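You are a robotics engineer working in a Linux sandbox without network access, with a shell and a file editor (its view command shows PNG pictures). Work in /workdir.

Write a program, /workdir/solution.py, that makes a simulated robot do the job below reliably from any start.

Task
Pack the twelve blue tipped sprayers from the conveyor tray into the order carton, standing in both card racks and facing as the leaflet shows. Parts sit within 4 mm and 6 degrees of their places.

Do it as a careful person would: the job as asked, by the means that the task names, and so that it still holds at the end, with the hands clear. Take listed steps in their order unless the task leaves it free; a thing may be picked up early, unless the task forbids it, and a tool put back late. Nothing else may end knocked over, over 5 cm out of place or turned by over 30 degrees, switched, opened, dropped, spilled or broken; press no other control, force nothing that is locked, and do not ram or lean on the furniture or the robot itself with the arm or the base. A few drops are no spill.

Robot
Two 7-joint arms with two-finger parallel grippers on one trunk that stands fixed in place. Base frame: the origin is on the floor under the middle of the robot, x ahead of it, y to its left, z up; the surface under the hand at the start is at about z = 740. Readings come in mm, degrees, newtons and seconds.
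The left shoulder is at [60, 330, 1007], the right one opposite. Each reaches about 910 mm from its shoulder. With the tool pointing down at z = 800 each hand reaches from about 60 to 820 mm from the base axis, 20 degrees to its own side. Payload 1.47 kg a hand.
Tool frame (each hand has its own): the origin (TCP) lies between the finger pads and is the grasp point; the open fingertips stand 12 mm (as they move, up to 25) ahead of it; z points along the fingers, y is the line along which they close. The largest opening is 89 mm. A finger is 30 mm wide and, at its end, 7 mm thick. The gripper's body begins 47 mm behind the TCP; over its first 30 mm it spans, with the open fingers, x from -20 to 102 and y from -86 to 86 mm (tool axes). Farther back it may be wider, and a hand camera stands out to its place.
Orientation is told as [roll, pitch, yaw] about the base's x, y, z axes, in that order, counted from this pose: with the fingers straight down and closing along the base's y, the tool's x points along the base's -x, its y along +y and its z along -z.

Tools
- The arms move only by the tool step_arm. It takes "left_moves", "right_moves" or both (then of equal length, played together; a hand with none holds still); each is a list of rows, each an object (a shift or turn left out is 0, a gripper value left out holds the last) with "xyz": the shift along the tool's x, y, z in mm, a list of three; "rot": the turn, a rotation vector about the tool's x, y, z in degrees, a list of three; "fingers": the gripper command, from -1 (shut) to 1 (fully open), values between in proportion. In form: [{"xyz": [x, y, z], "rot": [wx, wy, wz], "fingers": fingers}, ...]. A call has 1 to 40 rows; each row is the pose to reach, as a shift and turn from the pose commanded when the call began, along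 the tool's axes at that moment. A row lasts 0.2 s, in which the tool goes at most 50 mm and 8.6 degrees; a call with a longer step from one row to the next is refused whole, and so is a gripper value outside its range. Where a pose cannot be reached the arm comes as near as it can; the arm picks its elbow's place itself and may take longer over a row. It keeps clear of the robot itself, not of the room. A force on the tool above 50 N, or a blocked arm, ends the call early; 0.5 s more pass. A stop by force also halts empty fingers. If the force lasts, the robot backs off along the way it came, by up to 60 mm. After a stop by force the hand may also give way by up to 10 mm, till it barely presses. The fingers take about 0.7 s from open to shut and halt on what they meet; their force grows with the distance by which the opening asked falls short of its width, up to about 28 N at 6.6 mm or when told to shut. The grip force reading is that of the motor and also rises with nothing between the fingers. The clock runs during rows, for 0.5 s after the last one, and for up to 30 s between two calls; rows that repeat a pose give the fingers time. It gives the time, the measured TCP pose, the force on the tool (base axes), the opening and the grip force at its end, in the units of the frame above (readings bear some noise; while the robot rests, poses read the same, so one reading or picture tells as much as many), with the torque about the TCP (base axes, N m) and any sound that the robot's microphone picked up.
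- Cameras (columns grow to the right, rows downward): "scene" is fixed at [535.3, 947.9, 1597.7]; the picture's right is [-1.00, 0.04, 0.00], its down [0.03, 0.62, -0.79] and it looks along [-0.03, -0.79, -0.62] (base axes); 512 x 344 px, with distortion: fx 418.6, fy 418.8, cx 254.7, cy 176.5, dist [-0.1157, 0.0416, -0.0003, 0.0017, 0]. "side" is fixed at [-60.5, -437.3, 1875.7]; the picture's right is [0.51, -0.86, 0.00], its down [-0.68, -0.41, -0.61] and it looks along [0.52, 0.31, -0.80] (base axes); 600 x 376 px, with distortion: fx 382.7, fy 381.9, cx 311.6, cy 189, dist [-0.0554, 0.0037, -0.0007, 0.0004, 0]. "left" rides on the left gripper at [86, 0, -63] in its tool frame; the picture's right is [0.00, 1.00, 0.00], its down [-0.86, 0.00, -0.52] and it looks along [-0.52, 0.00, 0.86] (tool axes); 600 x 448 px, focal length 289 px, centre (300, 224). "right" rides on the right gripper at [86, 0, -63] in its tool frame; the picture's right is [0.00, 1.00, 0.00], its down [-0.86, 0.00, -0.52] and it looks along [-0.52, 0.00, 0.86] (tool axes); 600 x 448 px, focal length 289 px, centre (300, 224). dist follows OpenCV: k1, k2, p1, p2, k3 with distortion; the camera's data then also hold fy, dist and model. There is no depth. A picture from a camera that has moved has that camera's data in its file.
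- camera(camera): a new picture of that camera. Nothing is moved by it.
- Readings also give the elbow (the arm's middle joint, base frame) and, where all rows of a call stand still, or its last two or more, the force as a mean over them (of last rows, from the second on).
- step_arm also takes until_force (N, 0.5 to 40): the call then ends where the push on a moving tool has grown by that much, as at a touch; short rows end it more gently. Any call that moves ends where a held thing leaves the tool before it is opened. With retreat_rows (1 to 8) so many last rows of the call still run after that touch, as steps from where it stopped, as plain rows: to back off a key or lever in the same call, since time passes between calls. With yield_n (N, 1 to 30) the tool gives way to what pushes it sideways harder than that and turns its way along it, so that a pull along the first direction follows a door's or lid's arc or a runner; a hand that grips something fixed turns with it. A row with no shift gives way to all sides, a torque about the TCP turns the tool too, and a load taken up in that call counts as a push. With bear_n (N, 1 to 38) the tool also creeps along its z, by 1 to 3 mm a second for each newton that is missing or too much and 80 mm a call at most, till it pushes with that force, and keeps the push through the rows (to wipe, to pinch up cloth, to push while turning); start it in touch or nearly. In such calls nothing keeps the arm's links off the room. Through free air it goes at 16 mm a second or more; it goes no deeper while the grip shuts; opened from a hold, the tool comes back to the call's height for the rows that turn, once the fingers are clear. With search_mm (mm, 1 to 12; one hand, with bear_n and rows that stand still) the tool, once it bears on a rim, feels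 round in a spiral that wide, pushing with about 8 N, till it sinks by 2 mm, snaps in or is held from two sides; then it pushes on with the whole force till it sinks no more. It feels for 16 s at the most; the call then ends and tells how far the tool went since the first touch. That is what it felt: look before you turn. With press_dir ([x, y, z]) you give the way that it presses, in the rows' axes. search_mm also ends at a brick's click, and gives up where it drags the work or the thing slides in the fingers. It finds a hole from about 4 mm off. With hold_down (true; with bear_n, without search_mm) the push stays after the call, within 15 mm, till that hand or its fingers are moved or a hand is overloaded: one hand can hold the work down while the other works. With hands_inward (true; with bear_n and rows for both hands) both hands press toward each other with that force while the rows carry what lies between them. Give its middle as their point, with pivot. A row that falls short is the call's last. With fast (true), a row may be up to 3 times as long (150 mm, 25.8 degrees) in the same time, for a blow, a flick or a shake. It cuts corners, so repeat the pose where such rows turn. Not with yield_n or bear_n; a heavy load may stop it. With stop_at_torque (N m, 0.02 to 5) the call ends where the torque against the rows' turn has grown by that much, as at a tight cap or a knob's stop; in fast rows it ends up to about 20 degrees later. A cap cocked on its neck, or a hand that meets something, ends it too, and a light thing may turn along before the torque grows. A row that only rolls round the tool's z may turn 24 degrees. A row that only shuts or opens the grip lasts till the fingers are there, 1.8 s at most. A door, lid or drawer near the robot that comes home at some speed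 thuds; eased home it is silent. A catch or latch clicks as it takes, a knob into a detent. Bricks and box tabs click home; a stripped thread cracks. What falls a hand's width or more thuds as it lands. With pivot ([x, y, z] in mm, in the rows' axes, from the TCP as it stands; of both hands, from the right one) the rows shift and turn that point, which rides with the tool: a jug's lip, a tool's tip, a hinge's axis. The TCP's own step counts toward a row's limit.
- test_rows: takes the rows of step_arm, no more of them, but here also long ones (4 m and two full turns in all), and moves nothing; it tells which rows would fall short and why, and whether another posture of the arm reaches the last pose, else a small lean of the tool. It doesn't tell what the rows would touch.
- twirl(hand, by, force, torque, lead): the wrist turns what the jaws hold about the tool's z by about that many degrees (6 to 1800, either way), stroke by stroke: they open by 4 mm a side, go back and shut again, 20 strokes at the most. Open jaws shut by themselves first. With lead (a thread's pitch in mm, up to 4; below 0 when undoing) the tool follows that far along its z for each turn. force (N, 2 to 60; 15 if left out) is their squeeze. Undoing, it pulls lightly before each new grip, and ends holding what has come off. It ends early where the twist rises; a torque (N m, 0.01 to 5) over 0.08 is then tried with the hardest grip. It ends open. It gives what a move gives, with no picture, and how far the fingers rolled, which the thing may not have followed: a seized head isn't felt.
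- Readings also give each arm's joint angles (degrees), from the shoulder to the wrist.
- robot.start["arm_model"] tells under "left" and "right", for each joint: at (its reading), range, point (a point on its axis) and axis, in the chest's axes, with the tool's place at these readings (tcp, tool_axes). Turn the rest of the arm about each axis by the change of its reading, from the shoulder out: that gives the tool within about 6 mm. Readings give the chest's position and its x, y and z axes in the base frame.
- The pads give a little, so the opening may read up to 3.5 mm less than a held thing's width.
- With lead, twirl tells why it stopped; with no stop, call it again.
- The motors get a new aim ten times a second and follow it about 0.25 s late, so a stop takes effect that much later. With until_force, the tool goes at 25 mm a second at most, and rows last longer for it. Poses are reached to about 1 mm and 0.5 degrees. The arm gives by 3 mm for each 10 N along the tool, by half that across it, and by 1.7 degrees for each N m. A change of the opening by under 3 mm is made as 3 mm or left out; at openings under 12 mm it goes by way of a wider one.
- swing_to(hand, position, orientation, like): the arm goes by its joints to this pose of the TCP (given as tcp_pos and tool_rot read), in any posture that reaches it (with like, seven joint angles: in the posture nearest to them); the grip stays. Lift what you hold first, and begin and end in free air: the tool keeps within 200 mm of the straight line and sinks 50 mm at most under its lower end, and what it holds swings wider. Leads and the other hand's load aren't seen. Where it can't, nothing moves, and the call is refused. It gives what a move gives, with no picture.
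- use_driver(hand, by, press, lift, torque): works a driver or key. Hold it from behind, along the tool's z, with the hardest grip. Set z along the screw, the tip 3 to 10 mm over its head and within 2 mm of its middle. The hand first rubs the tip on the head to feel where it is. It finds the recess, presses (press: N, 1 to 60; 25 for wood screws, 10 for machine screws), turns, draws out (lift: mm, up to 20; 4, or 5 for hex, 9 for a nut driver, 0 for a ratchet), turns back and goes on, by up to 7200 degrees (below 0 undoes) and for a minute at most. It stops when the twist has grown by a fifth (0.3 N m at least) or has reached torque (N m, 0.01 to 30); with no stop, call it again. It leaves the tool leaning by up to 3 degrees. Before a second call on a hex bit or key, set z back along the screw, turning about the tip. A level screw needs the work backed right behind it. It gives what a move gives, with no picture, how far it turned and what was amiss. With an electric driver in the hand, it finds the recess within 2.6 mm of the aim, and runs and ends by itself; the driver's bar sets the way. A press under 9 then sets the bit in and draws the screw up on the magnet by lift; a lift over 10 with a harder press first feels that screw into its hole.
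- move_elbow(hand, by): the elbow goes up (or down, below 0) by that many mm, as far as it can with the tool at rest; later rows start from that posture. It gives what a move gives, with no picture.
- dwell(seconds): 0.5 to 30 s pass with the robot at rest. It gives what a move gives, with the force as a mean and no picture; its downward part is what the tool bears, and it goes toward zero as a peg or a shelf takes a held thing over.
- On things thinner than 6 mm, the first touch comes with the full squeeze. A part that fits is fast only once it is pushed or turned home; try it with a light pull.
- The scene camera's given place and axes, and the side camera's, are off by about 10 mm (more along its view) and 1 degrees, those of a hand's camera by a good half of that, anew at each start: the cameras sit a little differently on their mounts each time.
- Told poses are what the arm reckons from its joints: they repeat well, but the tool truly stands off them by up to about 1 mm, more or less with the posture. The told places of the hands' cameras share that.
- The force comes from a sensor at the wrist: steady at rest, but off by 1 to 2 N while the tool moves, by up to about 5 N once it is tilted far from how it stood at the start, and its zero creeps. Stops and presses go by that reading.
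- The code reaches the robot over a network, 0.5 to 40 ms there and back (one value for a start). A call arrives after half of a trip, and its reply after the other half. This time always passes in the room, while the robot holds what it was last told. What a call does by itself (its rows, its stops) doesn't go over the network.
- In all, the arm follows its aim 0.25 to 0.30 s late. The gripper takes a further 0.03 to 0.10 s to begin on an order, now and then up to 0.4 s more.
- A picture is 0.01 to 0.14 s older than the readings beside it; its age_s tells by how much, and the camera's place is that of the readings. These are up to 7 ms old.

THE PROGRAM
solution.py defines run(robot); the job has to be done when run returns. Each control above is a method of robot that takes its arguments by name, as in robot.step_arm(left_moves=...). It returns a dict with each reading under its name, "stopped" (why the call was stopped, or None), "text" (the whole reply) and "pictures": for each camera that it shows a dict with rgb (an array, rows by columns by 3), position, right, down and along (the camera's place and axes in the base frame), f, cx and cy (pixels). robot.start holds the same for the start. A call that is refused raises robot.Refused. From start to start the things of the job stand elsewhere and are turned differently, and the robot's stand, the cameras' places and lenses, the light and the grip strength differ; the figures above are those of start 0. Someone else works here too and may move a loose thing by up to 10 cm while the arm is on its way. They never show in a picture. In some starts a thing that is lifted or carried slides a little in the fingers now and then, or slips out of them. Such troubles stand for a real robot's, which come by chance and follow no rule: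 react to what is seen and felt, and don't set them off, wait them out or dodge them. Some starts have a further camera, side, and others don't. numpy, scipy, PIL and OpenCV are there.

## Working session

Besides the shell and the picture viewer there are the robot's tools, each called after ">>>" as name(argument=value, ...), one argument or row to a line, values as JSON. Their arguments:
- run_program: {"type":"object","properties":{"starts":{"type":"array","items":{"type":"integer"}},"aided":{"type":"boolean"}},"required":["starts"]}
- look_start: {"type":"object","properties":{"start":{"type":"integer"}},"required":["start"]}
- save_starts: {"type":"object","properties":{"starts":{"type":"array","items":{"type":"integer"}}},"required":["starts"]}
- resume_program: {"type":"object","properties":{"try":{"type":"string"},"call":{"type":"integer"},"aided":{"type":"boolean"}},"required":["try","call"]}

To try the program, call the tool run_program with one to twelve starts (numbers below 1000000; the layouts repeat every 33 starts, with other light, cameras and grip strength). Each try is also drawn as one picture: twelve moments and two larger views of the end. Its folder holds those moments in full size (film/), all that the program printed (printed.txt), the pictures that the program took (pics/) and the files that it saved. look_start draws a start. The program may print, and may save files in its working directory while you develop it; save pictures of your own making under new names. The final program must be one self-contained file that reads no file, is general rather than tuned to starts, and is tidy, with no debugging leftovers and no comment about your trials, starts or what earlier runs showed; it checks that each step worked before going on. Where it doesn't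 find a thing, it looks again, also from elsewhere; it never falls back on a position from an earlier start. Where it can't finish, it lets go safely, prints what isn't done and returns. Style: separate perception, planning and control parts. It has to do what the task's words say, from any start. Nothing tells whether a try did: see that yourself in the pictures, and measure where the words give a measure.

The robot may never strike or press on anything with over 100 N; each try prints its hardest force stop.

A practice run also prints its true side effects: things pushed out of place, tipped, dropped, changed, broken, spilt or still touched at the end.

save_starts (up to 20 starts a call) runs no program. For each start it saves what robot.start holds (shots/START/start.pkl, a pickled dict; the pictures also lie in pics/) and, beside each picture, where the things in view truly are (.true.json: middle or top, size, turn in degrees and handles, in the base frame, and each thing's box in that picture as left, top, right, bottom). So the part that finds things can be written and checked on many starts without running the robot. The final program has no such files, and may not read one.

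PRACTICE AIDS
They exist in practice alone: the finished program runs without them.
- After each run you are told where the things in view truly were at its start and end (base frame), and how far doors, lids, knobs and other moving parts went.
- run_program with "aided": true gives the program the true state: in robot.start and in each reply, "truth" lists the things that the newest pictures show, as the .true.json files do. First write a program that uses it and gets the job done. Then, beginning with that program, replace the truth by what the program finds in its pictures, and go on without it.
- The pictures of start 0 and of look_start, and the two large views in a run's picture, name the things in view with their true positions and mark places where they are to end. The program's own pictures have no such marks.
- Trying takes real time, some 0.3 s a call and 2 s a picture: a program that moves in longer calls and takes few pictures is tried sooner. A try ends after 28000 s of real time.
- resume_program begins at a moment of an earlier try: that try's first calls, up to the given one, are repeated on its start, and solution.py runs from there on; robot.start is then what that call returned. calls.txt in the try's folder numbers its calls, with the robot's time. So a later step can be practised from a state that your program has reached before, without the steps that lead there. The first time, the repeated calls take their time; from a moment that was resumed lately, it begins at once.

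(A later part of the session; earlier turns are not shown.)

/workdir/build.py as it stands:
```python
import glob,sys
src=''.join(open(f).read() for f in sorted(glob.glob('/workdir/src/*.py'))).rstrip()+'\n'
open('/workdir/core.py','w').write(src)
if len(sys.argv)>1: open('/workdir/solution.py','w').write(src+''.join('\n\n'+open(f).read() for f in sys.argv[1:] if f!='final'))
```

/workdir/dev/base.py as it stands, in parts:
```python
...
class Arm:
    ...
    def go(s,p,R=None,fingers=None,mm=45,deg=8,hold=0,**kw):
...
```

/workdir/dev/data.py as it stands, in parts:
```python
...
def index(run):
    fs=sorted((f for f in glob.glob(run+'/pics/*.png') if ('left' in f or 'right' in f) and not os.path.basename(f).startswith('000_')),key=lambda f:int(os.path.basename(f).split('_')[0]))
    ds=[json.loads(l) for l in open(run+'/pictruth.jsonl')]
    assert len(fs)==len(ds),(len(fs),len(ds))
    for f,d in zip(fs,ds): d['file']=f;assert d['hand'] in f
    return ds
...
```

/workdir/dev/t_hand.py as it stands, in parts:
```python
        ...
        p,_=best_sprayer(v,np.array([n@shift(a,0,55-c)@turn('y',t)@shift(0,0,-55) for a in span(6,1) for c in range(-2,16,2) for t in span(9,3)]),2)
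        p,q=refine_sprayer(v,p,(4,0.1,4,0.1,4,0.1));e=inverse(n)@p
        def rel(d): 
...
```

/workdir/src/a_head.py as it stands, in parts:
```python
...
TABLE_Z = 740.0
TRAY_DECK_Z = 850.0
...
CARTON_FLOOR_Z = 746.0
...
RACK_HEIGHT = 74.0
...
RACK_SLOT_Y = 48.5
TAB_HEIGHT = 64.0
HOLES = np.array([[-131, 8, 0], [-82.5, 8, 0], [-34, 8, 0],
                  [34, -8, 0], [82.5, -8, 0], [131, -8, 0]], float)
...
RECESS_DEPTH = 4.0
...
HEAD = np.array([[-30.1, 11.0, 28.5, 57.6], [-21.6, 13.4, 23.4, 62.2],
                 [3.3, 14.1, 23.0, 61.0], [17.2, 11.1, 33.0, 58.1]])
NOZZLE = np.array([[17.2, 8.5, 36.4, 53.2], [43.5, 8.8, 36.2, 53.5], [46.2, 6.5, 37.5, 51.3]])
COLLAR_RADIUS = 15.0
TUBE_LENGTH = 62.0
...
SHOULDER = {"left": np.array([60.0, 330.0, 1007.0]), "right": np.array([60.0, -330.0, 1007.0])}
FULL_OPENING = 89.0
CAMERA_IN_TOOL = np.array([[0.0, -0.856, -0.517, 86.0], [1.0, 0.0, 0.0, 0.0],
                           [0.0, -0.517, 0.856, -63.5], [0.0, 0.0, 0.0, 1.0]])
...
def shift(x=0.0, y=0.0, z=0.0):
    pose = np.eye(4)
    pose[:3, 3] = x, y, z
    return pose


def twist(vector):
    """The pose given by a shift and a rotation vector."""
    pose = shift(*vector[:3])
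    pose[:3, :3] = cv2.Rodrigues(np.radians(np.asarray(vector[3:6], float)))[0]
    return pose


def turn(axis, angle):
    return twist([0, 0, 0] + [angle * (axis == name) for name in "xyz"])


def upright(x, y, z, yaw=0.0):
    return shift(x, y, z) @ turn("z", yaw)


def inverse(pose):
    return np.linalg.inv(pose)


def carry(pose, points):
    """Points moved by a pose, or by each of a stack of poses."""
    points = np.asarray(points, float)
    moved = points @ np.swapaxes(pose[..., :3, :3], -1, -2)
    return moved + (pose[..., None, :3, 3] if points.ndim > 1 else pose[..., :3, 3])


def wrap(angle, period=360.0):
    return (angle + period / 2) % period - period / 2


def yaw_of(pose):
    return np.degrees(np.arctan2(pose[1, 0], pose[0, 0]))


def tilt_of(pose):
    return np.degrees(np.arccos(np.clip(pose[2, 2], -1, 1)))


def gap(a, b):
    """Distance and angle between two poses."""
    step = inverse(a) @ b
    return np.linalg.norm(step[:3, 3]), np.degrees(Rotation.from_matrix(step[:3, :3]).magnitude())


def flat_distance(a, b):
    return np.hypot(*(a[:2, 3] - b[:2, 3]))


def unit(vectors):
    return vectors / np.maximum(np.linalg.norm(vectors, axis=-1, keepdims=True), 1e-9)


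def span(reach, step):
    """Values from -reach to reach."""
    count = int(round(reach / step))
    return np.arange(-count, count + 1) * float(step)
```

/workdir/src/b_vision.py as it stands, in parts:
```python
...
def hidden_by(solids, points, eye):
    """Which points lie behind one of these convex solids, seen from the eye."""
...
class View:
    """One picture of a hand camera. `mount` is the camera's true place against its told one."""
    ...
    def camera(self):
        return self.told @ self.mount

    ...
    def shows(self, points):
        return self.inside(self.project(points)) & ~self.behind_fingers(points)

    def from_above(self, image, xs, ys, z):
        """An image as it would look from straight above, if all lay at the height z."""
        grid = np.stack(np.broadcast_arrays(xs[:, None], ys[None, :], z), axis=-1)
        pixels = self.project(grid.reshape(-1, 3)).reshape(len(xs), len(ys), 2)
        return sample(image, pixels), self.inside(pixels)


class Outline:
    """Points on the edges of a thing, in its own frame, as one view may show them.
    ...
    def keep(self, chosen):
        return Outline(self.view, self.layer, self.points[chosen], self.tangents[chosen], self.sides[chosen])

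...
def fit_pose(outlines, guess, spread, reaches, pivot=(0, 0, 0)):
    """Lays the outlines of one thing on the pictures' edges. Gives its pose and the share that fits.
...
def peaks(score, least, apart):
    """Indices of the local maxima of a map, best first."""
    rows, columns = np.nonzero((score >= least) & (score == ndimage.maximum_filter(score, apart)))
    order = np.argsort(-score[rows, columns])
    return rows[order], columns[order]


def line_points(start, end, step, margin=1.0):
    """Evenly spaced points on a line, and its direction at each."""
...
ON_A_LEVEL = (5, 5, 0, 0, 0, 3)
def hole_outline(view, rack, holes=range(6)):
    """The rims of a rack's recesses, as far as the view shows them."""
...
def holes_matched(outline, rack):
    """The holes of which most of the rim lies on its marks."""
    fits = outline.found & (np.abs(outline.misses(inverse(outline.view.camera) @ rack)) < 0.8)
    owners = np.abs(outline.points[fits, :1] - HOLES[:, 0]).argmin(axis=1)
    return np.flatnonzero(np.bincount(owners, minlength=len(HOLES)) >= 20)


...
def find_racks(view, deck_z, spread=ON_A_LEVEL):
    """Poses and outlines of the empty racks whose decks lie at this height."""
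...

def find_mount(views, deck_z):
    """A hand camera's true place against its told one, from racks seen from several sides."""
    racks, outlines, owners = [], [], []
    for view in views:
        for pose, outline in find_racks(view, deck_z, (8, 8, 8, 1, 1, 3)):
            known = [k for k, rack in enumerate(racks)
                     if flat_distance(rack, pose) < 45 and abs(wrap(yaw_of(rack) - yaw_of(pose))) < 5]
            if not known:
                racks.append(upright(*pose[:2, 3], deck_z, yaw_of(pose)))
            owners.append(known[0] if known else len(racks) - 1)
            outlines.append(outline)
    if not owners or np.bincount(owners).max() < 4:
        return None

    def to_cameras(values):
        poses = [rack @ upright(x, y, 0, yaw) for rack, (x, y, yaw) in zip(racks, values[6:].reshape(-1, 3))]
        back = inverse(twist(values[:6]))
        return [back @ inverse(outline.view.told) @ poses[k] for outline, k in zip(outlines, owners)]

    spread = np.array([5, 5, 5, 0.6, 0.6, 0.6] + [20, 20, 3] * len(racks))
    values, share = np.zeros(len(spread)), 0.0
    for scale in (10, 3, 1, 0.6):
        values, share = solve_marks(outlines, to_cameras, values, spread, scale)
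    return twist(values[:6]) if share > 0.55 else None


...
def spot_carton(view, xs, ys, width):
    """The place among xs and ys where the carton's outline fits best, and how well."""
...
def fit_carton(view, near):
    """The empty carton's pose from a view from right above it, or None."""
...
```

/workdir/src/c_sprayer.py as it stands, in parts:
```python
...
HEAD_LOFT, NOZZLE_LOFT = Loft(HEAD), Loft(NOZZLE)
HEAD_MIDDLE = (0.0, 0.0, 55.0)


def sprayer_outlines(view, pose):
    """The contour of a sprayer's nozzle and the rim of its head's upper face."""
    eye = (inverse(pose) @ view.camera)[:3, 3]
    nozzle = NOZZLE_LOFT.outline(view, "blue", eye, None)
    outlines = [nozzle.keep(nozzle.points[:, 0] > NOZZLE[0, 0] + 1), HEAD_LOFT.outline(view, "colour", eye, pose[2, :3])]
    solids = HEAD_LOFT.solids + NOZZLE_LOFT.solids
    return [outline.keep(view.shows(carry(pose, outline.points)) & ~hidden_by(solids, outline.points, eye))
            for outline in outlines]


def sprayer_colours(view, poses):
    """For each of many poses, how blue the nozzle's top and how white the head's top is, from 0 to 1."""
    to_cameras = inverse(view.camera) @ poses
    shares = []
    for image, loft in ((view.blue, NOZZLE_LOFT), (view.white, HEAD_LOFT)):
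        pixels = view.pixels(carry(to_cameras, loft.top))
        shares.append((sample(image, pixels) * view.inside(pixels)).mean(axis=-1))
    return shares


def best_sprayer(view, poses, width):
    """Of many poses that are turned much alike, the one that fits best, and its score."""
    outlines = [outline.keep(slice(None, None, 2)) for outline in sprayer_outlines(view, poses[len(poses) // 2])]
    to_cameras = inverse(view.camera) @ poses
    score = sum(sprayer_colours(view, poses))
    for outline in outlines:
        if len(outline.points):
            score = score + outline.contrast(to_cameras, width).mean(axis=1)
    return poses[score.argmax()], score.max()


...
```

```bash
cd /workdir; python - <<'E'
s=open('src/c_sprayer.py').read()
a=s.index("def sprayer_outlines");b=s.index("def sprayer_colours")
s=s[:a]+'''def sprayer_outlines(view, pose):
    """The contour of a sprayer's nozzle, where blue meets white, and the rim of its head's upper face."""
    eye = (inverse(pose) @ view.camera)[:3, 3]
    front, half_width = HEAD[-1, 0], NOZZLE[0, 1] - 1
    nozzle = NOZZLE_LOFT.outline(view, "blue", eye, None)
    head = HEAD_LOFT.outline(view, "colour", eye, pose[2, :3])
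    height = NOZZLE[0, 3] if eye[0] > front else HEAD[-1, 3]
    points, tangents = line_points([front, -half_width, height], [front, half_width, height], 1.0)
    outlines = [nozzle.keep(nozzle.points[:, 0] > front + 1), head.keep(head.points[:, 0] < front - 0.1),
                Outline(view, "blue", points, tangents, np.tile([1.0, 0, 0], (len(points), 1)))]
    solids = HEAD_LOFT.solids + NOZZLE_LOFT.solids
    return [outline.keep(view.shows(carry(pose, outline.points)) & ~hidden_by(solids, outline.points, eye))
            for outline in outlines]


'''+s[b:]
a=s.index("def best_sprayer");
s=s[:a]+'''def rank_sprayers(view, poses, width):
    """Poses that are turned much alike, sorted by how well colours and edges fit."""
    to_cameras = inverse(view.camera) @ poses
    score = sum(sprayer_colours(view, poses))
    for outline in sprayer_outlines(view, poses[len(poses) // 2]):
        if len(outline.points):
            contrast = outline.keep(slice(None, None, 2)).contrast(to_cameras, width)
            score = score + contrast.mean(axis=1) * min(1.0, len(outline.points) / 40)
    return poses[np.argsort(-score)]


def refine_sprayer(view, guess, spread):
    """A sprayer's exact pose near the guess, and how well it fits, from 0 to 1."""
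    pose, _ = fit_pose(sprayer_outlines(view, guess), guess, spread, (4, 3, 2), HEAD_MIDDLE)
    pose, share = fit_pose(sprayer_outlines(view, pose), pose, spread, (2, 1.5, 1.5), HEAD_MIDDLE)
    return pose, share * (min(sprayer_colours(view, pose)) > 0.5)


def fit_sprayer(view, poses, spread, width=2.0, tries=3):
    """The best fitting pose that the most promising of these poses lead to, and how well it fits."""
    fits = [refine_sprayer(view, pose, spread) for pose in rank_sprayers(view, poses, width)[:tries]]
    return max(fits, key=lambda fit: fit[1])


def varied(pose, pivot, xs=(0,), ys=(0,), zs=(0,), rolls=(0,), pitches=(0,), yaws=(0,)):
    """A stack of poses: this one, shifted and turned about the pivot in all the given ways."""
    turns = np.array([shift(*pivot) @ twist([0, 0, 0, *angles]) @ inverse(shift(*pivot))
                      for angles in itertools.product(rolls, pitches, yaws)])
    shifts = np.array([shift(*step) for step in itertools.product(xs, ys, zs)])
    return (pose @ shifts[:, None] @ turns[None]).reshape(-1, 4, 4)


def fit_upright_sprayer(view, guess, reach=8):
    poses = varied(guess, HEAD_MIDDLE, xs=span(reach, 1), ys=span(reach, 1), yaws=span(9, 3))
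    return fit_sprayer(view, poses, (3, 3, 0, 0, 0, 3))


def fit_held_sprayer(view, expected):
    """The pose of the sprayer between the fingers. It can only slide and turn in their plane."""
    poses = varied(expected, HEAD_MIDDLE, xs=span(8, 1), zs=np.arange(-18, 7, 2), pitches=span(12, 3))
    return fit_sprayer(view, poses, (4, 0.5, 4, 0.1, 4, 0.3), tries=5)


def fit_sprayer_in_hole(view, seat):
    """The pose of a sprayer whose tube is in this hole: upright, or else leaning or turned."""
    pose, share = fit_upright_sprayer(view, seat, 5)
    if share > GOOD_FIT and flat_distance(pose, seat) < 2.5:
        return pose, share
    rough = varied(seat, (0, 0, 0), rolls=span(28, 4), pitches=span(28, 4), yaws=span(40, 10))
    rough[:, 2, 3] += COLLAR_RADIUS * np.sqrt(1 - np.minimum(rough[:, 2, 2], 1) ** 2)
    rough = rough[sum(sprayer_colours(view, rough)).argmax()]
    poses = varied(rough, HEAD_MIDDLE, xs=span(7, 1), ys=span(5, 1), yaws=span(12, 4))
    return max((pose, share), fit_sprayer(view, poses, (3, 3, 3, 4, 4, 4), tries=5), key=lambda fit: fit[1])


def find_upright_sprayers(view, foot_z, xs, ys):
    """Poses of the blue tipped sprayers that stand at this height within the given ranges of x and y."""
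    xs, ys = np.arange(*xs, 2.0), np.arange(*ys, 2.0)
    blue, seen = view.from_above(view.blue, xs, ys, foot_z + NOZZLE[1, 3])
    blue = cv2.GaussianBlur(blue * seen, (0, 0), 4)
    nozzle_middle = (NOZZLE[:2, 0].mean(), 0, 0)
    sprayers = []
    for row, column in zip(*peaks(blue, 0.4, 17)):
        centred = shift(xs[row], ys[column], foot_z) @ inverse(shift(*nozzle_middle))
        rough = varied(centred, nozzle_middle, xs=span(12, 3), ys=span(12, 3), yaws=np.arange(0, 360, 10))
        colours = sum(sprayer_colours(view, rough))
        yaws = np.array([yaw_of(pose) for pose in rough])
        first = colours.argmax()
        second = np.where(np.abs(wrap(yaws - yaws[first])) > 40, colours, 0).argmax()
        pose, share = max((fit_upright_sprayer(view, rough[k]) for k in (first, second)), key=lambda fit: fit[1])
        if share > GOOD_FIT and all(flat_distance(pose, other) > 25 for other in sprayers):
            sprayers.append(pose)
    return sprayers


'''
s=s.replace("HEAD_MIDDLE = (0.0, 0.0, 55.0)","HEAD_MIDDLE = (0.0, 0.0, 53.0)\nGOOD_FIT = 0.55")
open('src/c_sprayer.py','w').write(s)
s=open('src/b_vision.py').read()
s=s.replace('''def find_mount(views, deck_z):''','''def refit_rack(view, rack, holes):
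    """A lying rack's pose, measured anew on some empty holes, or None. The first must be seen."""
    for holes in (holes, holes[:1]):
        outline = hole_outline(view, rack, holes)
        if len(outline.points) >= 20:
            poses = varied(rack, (0, 0, 0), xs=span(8, 1), ys=span(6, 1))
            guess = poses[outline.contrast(inverse(view.camera) @ poses, 1.5).mean(axis=1).argmax()]
            pose, share = fit_pose([outline], guess, (3, 3, 0, 0, 0, 0.2), (2, 1.5, 1.5), HOLES[holes[0]])
            if share > 0.5 and holes[0] in holes_matched(outline, pose):
                return pose
    return None


def fit_held_rack(view, expected):
    """The pose of the rack whose tab is between the fingers, or None."""
    pinch = (0, 0, TAB_HEIGHT - 8)
    poses = varied(expected, pinch, xs=span(2, 2), ys=span(16, 2), zs=np.arange(-15, 7, 3), rolls=span(8, 4))
    contrast = hole_outline(view, expected).keep(slice(None, None, 2)).contrast(inverse(view.camera) @ poses, 3)
    for guess in poses[np.argsort(-contrast.sum(axis=1))[:3]]:
        outline = hole_outline(view, guess)
        pose, share = fit_pose([outline], guess, (1, 5, 5, 4, 1, 1), (6, 4, 3, 2, 2), pinch)
        if share > 0.4:
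            return pose
    return None


def find_mount(views, deck_z):''')
open('src/b_vision.py','w').write(s)
# move varied() to geometry
s=open('src/c_sprayer.py').read();a=s.index("def varied");b=s.index("def fit_upright_sprayer");v=s[a:b];open('src/c_sprayer.py','w').write(s[:a]+s[b:])
open('src/a_head.py','a').write(v)
E
cat > src/d_plan.py <<'E'
# ======================================================================================
# Planning
# ======================================================================================

class Trouble(Exception):
    """A step did not work."""


class Dropped(Trouble):
    """The held thing has left the fingers."""


REACH = 643.0
FINGERS_DOWN = np.diag([1.0, -1.0, -1.0, 1.0])


def hand_pose(heading, lean):
    """Fingers down, the camera toward the heading, and the wrist leaning away from the camera."""
    return turn("z", heading) @ turn("y", -lean) @ FINGERS_DOWN


SPRAYER_GRIP = shift(-7, 0, 58) @ hand_pose(0, 25)
TAB_GRIP_HEIGHT = 50.0
CARRY_TIP_Z = 935.0
HOME = {"left": (shift(440, 450, 1100) @ hand_pose(-90, 25), [0, -5, -10, 105, 25, 75, -95]),
        "right": (shift(440, -470, 1100) @ hand_pose(90, 25), [0, -5, 10, 105, 25, 75, -95])}


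def stretch(hand, tool):
    """How far upper arm and forearm have to span for this pose of the tool."""
    axis = tool[:3, 2]
    wrist = tool[:3, 3] - 247 * axis - SHOULDER[hand]
    along = wrist @ axis
    return np.hypot(np.sqrt(wrist @ wrist - along ** 2) - 76, along)


def wrist_turn(hand, tool):
    """The angle between the camera's side of the hand and the way from the shoulder; it must stay below 165."""
    outward = tool[:2, 3] - SHOULDER[hand][:2]
    return abs(wrap(yaw_of(tool) - np.degrees(np.arctan2(outward[1], outward[0]))))


def within_reach(hand, tool):
    """The pose, moved level toward the shoulder as far as the reach demands."""
    inward = unit(np.append(SHOULDER[hand][:2] - tool[:2, 3], 0))
    for distance in range(0, 400, 4):
        if stretch(hand, shift(*distance * inward) @ tool) < REACH - 6:
            return shift(*distance * inward) @ tool
    raise Trouble("a pose is out of reach")


def least_tilt(hand, tools):
    """The smallest tilt toward the robot at which all of tools(tilt) are within reach."""
    for tilt in np.arange(0, 40, 0.5):
        if all(stretch(hand, tool) <= REACH for tool in tools(tilt)):
            return tilt
    raise Trouble("a place is out of reach")


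def tipped(pose, tilt, pivot):
    """The pose, tipped toward the robot about a point."""
    return shift(*pivot) @ turn("y", -tilt) @ inverse(shift(*pivot)) @ pose


def viewpoint(hand, x, y, z, heading, lean=25):
    """The tool's pose that brings the camera to a place, or as near to it as the arm reaches."""
    turned = hand_pose(heading, lean)
    return within_reach(hand, shift(*np.array([x, y, z]) - carry(turned, CAMERA_IN_TOOL[:3, 3])) @ turned)


def survey_points(hand, x, y, z):
    """Views of one spot from several sides, as needed to find a camera's mount."""
    side = 1 if hand == "right" else -1
    views = ((0, 0, 0, 90, 25), (-50, -40, -30, 45, 32), (30, 0, -20, 0, 12), (-60, 30, 0, -35, 25),
             (-20, -70, -50, 20, 25), (0, 50, -40, 105, 10))
    return [viewpoint(hand, x + dx, y + side * dy, z + dz, side * heading, lean) for dx, dy, dz, heading, lean in views]


def plan_rack_grip(rack, slot):
    """How to hold a rack, as the tool's pose in its frame, and how far to tilt the hand to get at it."""
    best = None
    for heading, lean in itertools.product((90, -90), (0, 8, 16, 24)):
        grip = shift(0, 0, TAB_GRIP_HEIGHT) @ hand_pose(heading, lean)
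        if wrist_turn("right", rack @ grip) > 150 or stretch("right", shift(0, 0, 15) @ slot @ grip) > REACH:
            continue
        try:
            tilt = least_tilt("right", lambda t: [shift(0, 0, up) @ rack_grip(rack, grip, t) for up in (0, 45)])
        except Trouble:
            continue
        cost = tilt + lean / 20 + (heading < 0)
        if best is None or cost < best[0]:
            best = cost, grip, tilt
    if best is None:
        raise Trouble("a rack is out of reach")
    return best[1:]


def rack_grip(rack, grip, tilt):
    return tipped(rack @ grip, tilt, (rack @ grip)[:3, 3])


def in_hole(seat, tilt, lift=0.0):
    """A sprayer on its seat, tipped toward the robot about its collar's edge and drawn up along its tube."""
    return tipped(seat, tilt, seat[:3, 3] - [COLLAR_RADIUS, 0, 0]) @ shift(0, 0, lift)


def tool_in_hole(hand, seat, held, lift):
    """The tool's pose for a held sprayer that is drawn up from its seat, tipped no more than the reach demands."""
    def tool(tilt):
        return in_hole(seat, tilt, lift) @ inverse(held)

    return tool(max(least_tilt(hand, lambda tilt: [tool(tilt)]), tilt_at_seat(hand, seat, inverse(held))))


def tool_aloft(hand, seat, held, tip_z):
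    """The tool's pose for a held sprayer with its tube's tip at this height above the seat."""
    tip = np.append(seat[:2, 3], tip_z)

    def tool(tilt):
        return tipped(upright(*tip + [0, 0, TUBE_LENGTH], yaw_of(seat)), tilt, tip) @ inverse(held)

    return tool(least_tilt(hand, lambda tilt: [tool(tilt)]))


def around_head(sprayer, grip, tilt):
    """The tool's pose with the tilted, open fingers on either side of a standing sprayer's head."""
    return tipped(sprayer @ grip, tilt, carry(sprayer, HEAD_MIDDLE))


def tilt_at_seat(hand, sprayer, grip):
    return least_tilt(hand, lambda tilt: [around_head(sprayer, grip, tilt) @ shift(0, 0, -up) for up in (0, 25)])


def opening_around_head(tilt, play):
    return 2 * HEAD[:, 1].max() + 21 * np.sin(np.radians(tilt)) + 2 * play


def packing_order():
    """The places as (rack, hole, heading): the far half with the tips to the left, then the near half."""
    return ([(rack, hole, 90) for hole in (5, 4, 3) for rack in (0, 1)]
            + [(rack, hole, -90) for hole in (2, 1, 0) for rack in (1, 0)])


# The left hand takes every sprayer from the tray. Those for the far half it hands on by way of this place.
RELAY = (0, 1, 0)


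def seat_of(rack, hole, heading):
    return rack @ upright(*HOLES[hole] - [0, 0, RECESS_DEPTH], heading)


def ring(radius, count):
    """Level shifts all around a place."""
    angles = np.radians(np.arange(count) * 360 / count)
    return [shift(radius * np.cos(angle), radius * np.sin(angle), 0) for angle in angles]


E
cat > src/e_arm.py <<'E'
# ======================================================================================
# Control
# ======================================================================================

class Arm:
    """Moves one arm by poses in the base frame and takes its camera's pictures."""
    LEVEL = np.diag([-1.0, 1.0, -1.0])

    def __init__(self, robot, hand):
        self.robot, self.hand = robot, hand
        self.reading = robot.start
        self.mount = np.eye(4)

    @property
    def pose(self):
        pose = shift(*self.reading[self.hand + "_tcp_pos"])
        turned = Rotation.from_euler("xyz", self.reading[self.hand + "_tool_rot"], degrees=True)
        pose[:3, :3] = turned.as_matrix() @ self.LEVEL
        return pose

    @property
    def opening(self):
        return self.reading[self.hand + "_opening"]

    def rows(self, targets, step):
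        """Rows that lead through the targets in straight lines."""
        rows, last = [], np.eye(4)
        for target in targets:
            target = inverse(self.pose) @ target
            start = Rotation.from_matrix(last[:3, :3])
            turning = (start.inv() * Rotation.from_matrix(target[:3, :3])).as_rotvec()
            distance, angle = gap(last, target)
            count = int(max(1, np.ceil(distance / step), np.ceil(angle / min(8.0, step))))
            for share in np.arange(1, count + 1) / count:
                rows.append({"xyz": (last[:3, 3] * (1 - share) + target[:3, 3] * share).tolist(),
                             "rot": (start * Rotation.from_rotvec(turning * share)).as_rotvec(degrees=True).tolist()})
            last = target
        return rows

    def play(self, targets, step, opening=None, **options):
        rows = self.rows(targets, step)
        if len(rows) > 38:
            self.play(targets[:1] if len(targets) > 1 else [self.pose @ twist(rows[30]["xyz"] + rows[30]["rot"])],
                      step, opening, **options)
            return self.reading["stopped"] or self.play(targets[1:] or targets, step, opening, **options)
        rows += [rows[-1]] * 2
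        if opening is not None:
            rows = [dict(row, fingers=2 * opening / FULL_OPENING - 1) for row in rows]
        self.call(self.robot.step_arm, **{self.hand + "_moves": rows}, **options)
        return self.reading["stopped"]

    def call(self, tool, **arguments):
        try:
            self.reading = tool(**arguments)
        except self.robot.Refused as refusal:
            raise Trouble(f"the {self.hand} arm refused a move: {refusal}") from refusal

    def move(self, *targets, step=40.0, opening=None, exact=False):
        """A move through free air."""
        for attempt in range(3):
            stopped = self.play(targets if attempt == 0 else targets[-1:], step, opening)
            distance, angle = gap(self.pose, targets[-1])
            if stopped and "force" in stopped:
                raise Trouble(f"the {self.hand} hand met something: {stopped}")
            if distance < (0.5 if exact else 4) and angle < (0.3 if exact else 2):
                return
            if stopped:
                return
        if distance > 4 or angle > 2:
            raise Trouble(f"the {self.hand} arm did not get where it should")

    def feel(self, *targets, step=5.0, force=3.0, opening=None):
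        """A slow move that ends at a touch. Tells whether it touched."""
        return bool(self.play(targets, step, opening, until_force=force))

    def grip(self, opening):
        self.call(self.robot.step_arm, **{self.hand + "_moves": [{"fingers": 2 * opening / FULL_OPENING - 1}]})

    def rise(self, z, step=40.0):
        if self.pose[2, 3] < z:
            self.move(within_reach(self.hand, shift(0, 0, z - self.pose[2, 3]) @ self.pose), step=step)

    def go_home(self):
        """To the waiting place beside the work, in a posture from which all later moves are possible."""
        home, posture = HOME[self.hand]
        self.rise(1040)
        angles = Rotation.from_matrix(home[:3, :3] @ self.LEVEL).as_euler("xyz", degrees=True)
        self.call(self.robot.swing_to, hand=self.hand, position=home[:3, 3].tolist(), orientation=angles.tolist(),
                  like=posture)
        self.call(self.robot.dwell, seconds=0.5)

    def look(self):
        self.call(self.robot.camera, camera=self.hand)
        return View(self.reading["pictures"][self.hand], self.pose, self.opening, self.mount)

    def look_from(self, pose):
        self.move(pose)
        return self.look()


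E
cat > src/f_job.py <<'E'
# ======================================================================================
# The job
# ======================================================================================

TABLE_DECK_Z = TABLE_Z + RACK_HEIGHT
CARTON_DECK_Z = CARTON_FLOOR_Z + RACK_HEIGHT


class Packer:
    def __init__(self, robot):
        self.left, self.right = Arm(robot, "left"), Arm(robot, "right")
        self.carton = None
        self.racks = []              # poses of the racks in the carton, left one first
        self.filled = set()          # (rack, hole) of the holes that hold a sprayer
        self.packed = set()          # places whose sprayer was seen to sit right

    # ---- Looking around -------------------------------------------------------------

    def calibrate(self, arm, x, y, deck_z):
        for dx, dy, height in ((0, 0, 340), (-30, 20, 300), (10, -20, 380)):
            views = [arm.look_from(pose) for pose in survey_points(arm.hand, x + dx, y + dy, deck_z + height)]
            mount = find_mount(views, deck_z)
            if mount is not None:
                arm.mount = mount
                return
        raise Trouble(f"the {arm.hand} camera could not be calibrated on the racks")

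    def find_loose_racks(self, spread=ON_A_LEVEL):
        """The racks on the table, the one nearest to the carton first."""
        for x, y in ((590, -430), (600, -280), (560, -600), (480, -430)):
            view = self.right.look_from(viewpoint("right", x, y, 1190, 60))
            racks = [pose for pose, _ in find_racks(view, TABLE_DECK_Z, spread)
                     if self.carton is None or flat_distance(pose, self.carton) > 120]
            if racks:
                return sorted(racks, key=lambda pose: -pose[1, 3])
        raise Trouble("no rack was found on the table")

    def find_carton(self):
        for x, y in ((590, -100), (560, -200), (600, 0)):
            view = self.right.look_from(viewpoint("right", x, y, 1220, 60))
            rough, _ = spot_carton(view, x + span(200, 4), y + span(200, 4), 3)
            self.carton = fit_carton(self.right.look_from(viewpoint("right", *rough[:2, 3], 1130, 90)), rough)
            if self.carton is not None:
                return
        raise Trouble("the carton was not found")

    # ---- Racks ----------------------------------------------------------------------

    def take_rack(self, slot):
        """Grips a rack by its tab and lifts it. Gives its pose in the tool's frame."""
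        arm = self.right
        rack = self.find_loose_racks()[0]
        for _ in range(6):
            grip, tilt = plan_rack_grip(rack, slot)
            tool = rack_grip(rack, grip, tilt)
            arm.move(within_reach("right", shift(0, 0, 110) @ tool), opening=40)
            for height in (110, 45, 0):
                if height == 45:
                    arm.move(shift(0, 0, height) @ tool, step=20)
                elif height == 0 and arm.feel(tool):
                    break
                seen = [pose for pose, _ in find_racks(arm.look(), TABLE_DECK_Z) if flat_distance(pose, rack) < 125]
                if not seen:
                    break
                former, rack = rack, min(seen, key=lambda pose: flat_distance(pose, rack))
                if flat_distance(rack, former) > 4 or abs(wrap(yaw_of(rack) - yaw_of(former))) > 3:
                    break
                tool = rack_grip(rack, grip, tilt)
            else:
                arm.grip(0)
                if 2 < arm.opening < 7:
                    arm.move(shift(0, 0, 40) @ arm.pose, step=15)
                    return inverse(grip)
                arm.grip(40)
            arm.move(shift(0, 0, max(0.0, tool[2, 3] + 45 - arm.pose[2, 3])) @ arm.pose, step=15)
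            if not seen:
                arm.rise(1040)
                rack = self.find_loose_racks()[0]
        raise Trouble("a rack could not be gripped")

    def held_rack(self, held):
        arm = self.right
        view = arm.look()
        if arm.opening < 2:
            raise Dropped("a rack slipped out of the fingers")
        pose = fit_held_rack(view, arm.pose @ held)
        return held if pose is None else inverse(arm.pose) @ pose

    def lower_rack(self, held, slot, entry):
        """Lowers the held rack into the carton beside its slot, moves it over and sets it down."""
        arm = self.right

        def tool(x, y, foot_z):
            return slot @ shift(x, y, foot_z - CARTON_FLOOR_Z) @ inverse(held)

        arm.rise(1050, step=25)
        arm.move(within_reach("right", tool(0, entry, 925)), step=30)
        for x in (0, 0, 2.5, -2.5):
            arm.move(tool(x, entry, 908), step=20)
            held = self.held_rack(held)
            arm.move(tool(x, entry, 902), exact=True)
            if not arm.feel(tool(x, entry, 876), step=3):
                break
        else:
            raise Trouble("a rack does not go into the carton")
        if abs(entry) > 10:
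            arm.feel(tool(0, entry, 762))
        arm.feel(tool(0, 0, 762 if abs(entry) > 10 else 876))
        arm.feel(tool(0, 0, 762))
        held = self.held_rack(held)
        arm.feel(tool(0, 0, 753), step=2)
        arm.feel(tool(0, 0, 745), step=2)
        if (arm.pose @ held)[2, 3] > CARTON_DECK_Z + 6:
            raise Trouble("a rack does not go down to the carton's floor")
        arm.grip(24)
        arm.move(arm.pose @ shift(0, 0, -45), step=15)
        arm.rise(1040)

    def racks_in_carton(self, arm):
        x, y = self.carton[:2, 3]
        for dx, heading in ((-20, 90), (-60, 45), (20, 0)):
            view = arm.look_from(viewpoint(arm.hand, x + dx, y, 1150, heading if arm is self.right else -heading))
            racks = [pose for pose, _ in find_racks(view, CARTON_DECK_Z) if flat_distance(pose, self.carton) < 70]
            if len(racks) > len(self.racks):
                return sorted(racks, key=lambda pose: -pose[1, 3])
        return self.racks

    def pack_racks(self):
        for side, entry in ((1, -80), (-1, 3)):
            slot = self.carton @ shift(0, side * RACK_SLOT_Y, RACK_HEIGHT)
            self.lower_rack(self.take_rack(slot), slot, entry)
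            count = len(self.racks)
            self.racks = self.racks_in_carton(self.right)
            if len(self.racks) == count:
                raise Trouble("a rack is not seen in the carton")
            self.right.go_home()

    # ---- Sprayers -------------------------------------------------------------------

    def seat(self, place):
        rack, hole, heading = place
        return seat_of(self.racks[rack], hole, heading)

    def find_in_tray(self):
        """The blue tipped sprayers in the tray, those nearest to the robot first."""
        x, y = self.carton[:2, 3] + [0, 320]
        wanted, sprayers = len(packing_order()) - len(self.filled), []
        for dx, dy in ((-10, 0), (-70, -50), (50, 60), (50, -50), (-70, 60), (0, 180)):
            view = self.left.look_from(viewpoint("left", x + dx, y + dy, 1190, -90))
            for pose in find_upright_sprayers(view, TRAY_DECK_Z, (x - 250, x + 250), (y - 200, y + 350)):
                if all(flat_distance(pose, other) > 25 for other in sprayers):
                    sprayers.append(pose)
            if len(sprayers) >= wanted:
                break
        nearest = min((pose[0, 3] for pose in sprayers), default=0)
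        return sorted(sprayers, key=lambda pose: (round((pose[0, 3] - nearest) / 55), pose[1, 3]))

    def look_at_sprayer(self, arm, seat, fit):
        """Measures the sprayer that stands at or near this seat."""
        for back, height in ((0, 85), (15, 110), (-15, 70)):
            above = seat @ shift(-back, 0, height) @ SPRAYER_GRIP
            tilt = tilt_at_seat(arm.hand, seat, SPRAYER_GRIP)
            pose, share = fit(arm.look_from(within_reach(arm.hand, tipped(above, tilt, above[:3, 3]))), seat)
            if share > GOOD_FIT:
                return pose
        return None

    def grip_sprayer(self, arm, sprayer, seat, play):
        """Closes the fingers on a sprayer's head, straightening it over its seat. Gives its pose in the tool's frame."""
        head = carry(sprayer, HEAD_MIDDLE)
        standing = upright(*head, yaw_of(sprayer)) @ inverse(shift(*HEAD_MIDDLE))
        tilt = tilt_at_seat(arm.hand, standing, SPRAYER_GRIP)
        around = around_head(standing, SPRAYER_GRIP, tilt)
        opening = opening_around_head(tilt, play)
        arm.move(within_reach(arm.hand, around @ shift(0, 0, -40)), opening=opening, step=20)
        arm.move(around @ shift(0, 0, -27), exact=True)
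        if arm.feel(around, step=4) and gap(arm.pose, around)[0] > 5:
            arm.move(around @ shift(0, 0, -27), step=10)
            raise Trouble("the fingers do not get around a sprayer")
        across = inverse(around) @ in_hole(seat, tilt) @ SPRAYER_GRIP
        if abs(across[1, 3]) > 2:
            arm.feel(around @ shift(0, across[1, 3], 0), step=2, force=5)
        arm.grip(0)
        if not 24 < arm.opening < 33:
            arm.grip(opening)
            arm.move(arm.pose @ shift(0, 0, -27), step=10)
            raise Trouble("the fingers did not close on a sprayer's head")
        return self.held_sprayer(arm, arm.look(), inverse(SPRAYER_GRIP))

    def held_sprayer(self, arm, view, held):
        """The held sprayer's pose in the tool's frame, measured anew."""
        if arm.opening < 20:
            raise Dropped("a sprayer slipped out of the fingers")
        pose, share = fit_held_sprayer(view, arm.pose @ held)
        return inverse(arm.pose) @ pose if share > GOOD_FIT else held

    def draw_out(self, arm, seat, held):
        arm.move(*(tool_in_hole(arm.hand, seat, held, lift) for lift in (10, 40, TUBE_LENGTH + 14)), step=15)
        arm.move(tool_aloft(arm.hand, seat, held, CARRY_TIP_Z), step=25)

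    def bring_over(self, arm, place, held):
        """Carries the held sprayer to just above its hole, measuring the hole on the way."""
        rack, hole, _ = place
        empty = [hole] + [k for k in range(len(HOLES)) if abs(k - hole) == 1 and (rack, k) not in self.filled]
        for back, nearer in ((45, 0), (60, 20), (35, -20)):
            tool = tool_aloft(arm.hand, shift(-nearer, 0, 0) @ self.seat(place) @ shift(-back, 0, 0), held, CARRY_TIP_Z)
            view = arm.look_from(tool)
            held = self.held_sprayer(arm, view, held)
            pose = refit_rack(view, self.racks[rack], empty)
            if pose is not None:
                self.racks[rack] = pose
                break
        else:
            raise Trouble("the next hole is not seen to be free")
        arm.move(tool_aloft(arm.hand, self.seat(place), held, 900), step=20)
        return held

    def thread_tube(self, arm, seat, held):
        """Lowers the tube through the hole. Gives the seat as it was felt, and the sprayer's pose in the hand."""
        for nudge in [np.eye(4)] * 2 + ring(4, 4) + ring(7, 8):
            arm.feel(tool_in_hole(arm.hand, seat @ nudge, held, TUBE_LENGTH + 18))
            held = self.held_sprayer(arm, arm.look(), held)
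            arm.move(tool_in_hole(arm.hand, seat @ nudge, held, TUBE_LENGTH + 12), step=10, exact=True)
            arm.feel(tool_in_hole(arm.hand, seat @ nudge, held, TUBE_LENGTH - 12), step=2.5, force=2)
            if (arm.pose @ held)[2, 3] - seat[2, 3] < TUBE_LENGTH - 6:
                return seat @ nudge, held
            arm.move(arm.pose @ held @ shift(0, 0, 14) @ inverse(held), step=10)
        raise Trouble("a sprayer's tube does not find its hole")

    def set_down(self, arm, seat, held):
        """Lowers the collar into its recess, feeling around if it lands on the deck, and lets go."""
        tilt = tilt_at_seat(arm.hand, seat, inverse(held))
        arm.feel(*(tool_in_hole(arm.hand, seat, held, lift) for lift in (30, 12)))
        held = self.held_sprayer(arm, arm.look(), held)
        for nudge in [np.eye(4)] + ring(1.8, 6) + ring(3.2, 6) + [np.eye(4)]:
            found = seat @ nudge
            arm.move(in_hole(found, tilt, 7) @ inverse(held), step=5, exact=True)
            arm.feel(in_hole(found, tilt, -0.5) @ inverse(held), step=1.5, force=2)
            if (arm.pose @ held)[2, 3] - in_hole(found, tilt)[2, 3] < 2.2:
                break
        at_wall = abs(carry(inverse(self.carton), seat[:3, 3])[0]) > 110
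        arm.grip(opening_around_head(tilt, 1.7 if at_wall else 2.7))
        if tilt > 1:
            arm.move(around_head(found, inverse(held), tilt), step=2)
        arm.move(arm.pose @ shift(0, 0, -25), step=6)

    def put(self, arm, place, held):
        held = self.bring_over(arm, place, held)
        self.set_down(arm, *self.thread_tube(arm, self.seat(place), held))
        self.filled.add(place[:2])

    def settle(self, arm, place):
        """Checks that the sprayer at this place sits right, and sets it anew if it does not."""
        for attempt in range(4):
            seat = self.seat(place)
            sprayer = self.look_at_sprayer(arm, seat, fit_sprayer_in_hole)
            if sprayer is None:
                raise Trouble("a sprayer is not seen in its hole")
            off = np.hypot(*(carry(sprayer, HEAD_MIDDLE) - seat[:3, 3])[:2])
            if off < 3 and tilt_of(sprayer) < 4.5 and abs(wrap(yaw_of(sprayer) - place[2])) < 3.5 + attempt / 2:
                self.packed.add(place)
                return
            if attempt < 3:
                held = self.grip_sprayer(arm, sprayer, seat, 2.3)
                arm.move(shift(0, 0, 10) @ arm.pose, step=5)
                self.set_down(arm, seat, held)
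        raise Trouble("a sprayer does not sit right")

    def pack_sprayer(self, guess, place):
        left, right = self.left, self.right
        sprayer = self.look_at_sprayer(left, guess, fit_upright_sprayer)
        if sprayer is None:
            raise Trouble("a sprayer is no longer seen in the tray")
        held = self.grip_sprayer(left, sprayer, sprayer, 6)
        self.draw_out(left, sprayer, held)
        arm = left
        if place[2] > 0:
            self.put(left, RELAY, held)
            left.go_home()
            arm, seat = right, self.seat(RELAY)
            arm.move(within_reach("right", shift(0, 0, 160) @ seat @ SPRAYER_GRIP), opening=40)
            sprayer = self.look_at_sprayer(arm, seat, fit_sprayer_in_hole)
            if sprayer is None:
                raise Trouble("the sprayer is not seen at the relay")
            held = self.grip_sprayer(arm, sprayer, seat, 6)
            self.draw_out(arm, seat, held)
            self.filled.discard(RELAY[:2])
        self.put(arm, place, held)
        self.settle(arm, place)
        arm.go_home()

    def work(self):
        self.left.go_home()
        self.right.go_home()
        racks = self.find_loose_racks((8, 8, 8, 1, 1, 3))
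        self.calibrate(self.right, *np.mean([pose[:2, 3] for pose in racks], axis=0), TABLE_DECK_Z)
        self.find_carton()
        self.pack_racks()
        self.calibrate(self.left, *self.carton[:2, 3] + [-20, 0], CARTON_DECK_Z)
        self.left.go_home()
        for guess, place in zip(self.find_in_tray(), packing_order()):
            self.pack_sprayer(guess, place)


def run(robot):
    try:
        Packer(robot).work()
    except Trouble as trouble:
        print("Not done:", trouble)
E
python build.py; python dev/t_hand.py 1 2>&1 | tail -1; sed -i 's/p,_=best_sprayer(\(.*\)),2)$/p=rank_sprayers(\1),2)[0]/' dev/t_hand.py; sed -i 's/p,q=refine_sprayer(v,p,(4,0.1,4,0.1,4,0.1))/p,q=fit_held_sprayer(v,n)/' dev/t_hand.py;  python dev/t_hand.py 1 v | cut -c1-70
```

```text
NameError: name 'best_sprayer' is not defined. Did you mean: 'fit_sprayer'?
3 l q 0.77 0.80 est [-1.6  0.  -3.8] pitch 2.5 head [ 0.8 -0.  -3.3] t
3 l q 0.79 0.85 est [-1.9 -0.  -7.5] pitch 3.1 head [ 1.1  0.  -6.9] t
3 l q 0.79 0.80 est [-0.9 -0.1 -5.3] pitch 1.9 head [ 0.9 -0.1 -4.9] t
5 l q 0.82 0.88 est [-0.3  0.  -0.2] pitch 0.2 head [-0.1  0.  -0.1] t
5 l q 0.70 0.89 est [-1.8 -0.1 -3.1] pitch 3.8 head [ 1.8 -0.2 -2.3] t
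5 l q 0.67 0.89 est [-1.4 -0.1 -3.4] pitch 3.4 head [ 1.8 -0.1 -2.7] t
5 l q 0.69 0.78 est [-0.2 -0.  -5.2] pitch 2.0 head [ 1.8 -0.1 -4.8] t
5 l q 0.69 0.83 est [-1.5 -0.1 -5.7] pitch 4.1 head [ 2.4 -0.3 -5. ] t
6 l q 0.73 0.71 est [ 1.1  0.1 -1.5] pitch -1.8 head [-0.6  0.  -1.9] 
6 l q 0.70 0.73 est [-2.3  0.1 -5.9] pitch 3.0 head [ 0.6 -0.  -5.3] t
7 l q 0.79 0.80 est [ 0.5  0.  -0. ] pitch -0.7 head [-0.2  0.  -0.2] 
7 l q 0.78 0.80 est [-0.2 -0.  -0.2] pitch 0.1 head [-0.1  0.  -0.1] t
8 l q 0.69 0.72 est [-0.6 -0.1  1. ] pitch 2.4 head [ 1.7 -0.1  1.5] t
8 r q 0.79 0.77 est [ 0.1  0.1 -0.1] pitch -0.0 head [ 0.   0.1 -0.1] 
9 l q 0.77 0.76 est [-0.4 -0.  -0.4] pitch 0.3 head [-0.1 -0.1 -0.3] t
9 l q 0.77 0.71 est [-2.2  0.1 -6.9] pitch 1.6 head [-0.7 -0.1 -6.6] t
9 r q 0.76 0.68 est [-0.3 -0.1 -3.1] pitch 0.9 head [ 0.5 -0.1 -2.9] t
9 r q 0.71 0.71 est [ 1.6  0.  -3.5] pitch -1.5 head [ 0.2 -0.  -3.9] 
9 l q 0.62 0.71 est [-2.1  0.2 -3.7] pitch 4.4 head [ 2.2  0.1 -2.9] t
9 r q 0.75 0.75 est [ 1.4 -0.1 -4. ] pitch -1.3 head [ 0.2 -0.2 -4.3] 
9 l q 0.80 0.77 est [-0.5  0.1 -2.6] pitch 0.9 head [ 0.4  0.2 -2.4] t
9 l q 0.82 0.78 est [-0.9 -0.  -4.5] pitch 1.4 head [ 0.5 -0.2 -4.2] t
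3 [-0.4, 0.15, 0.98] [0.13, 0.61, 1.01]
```

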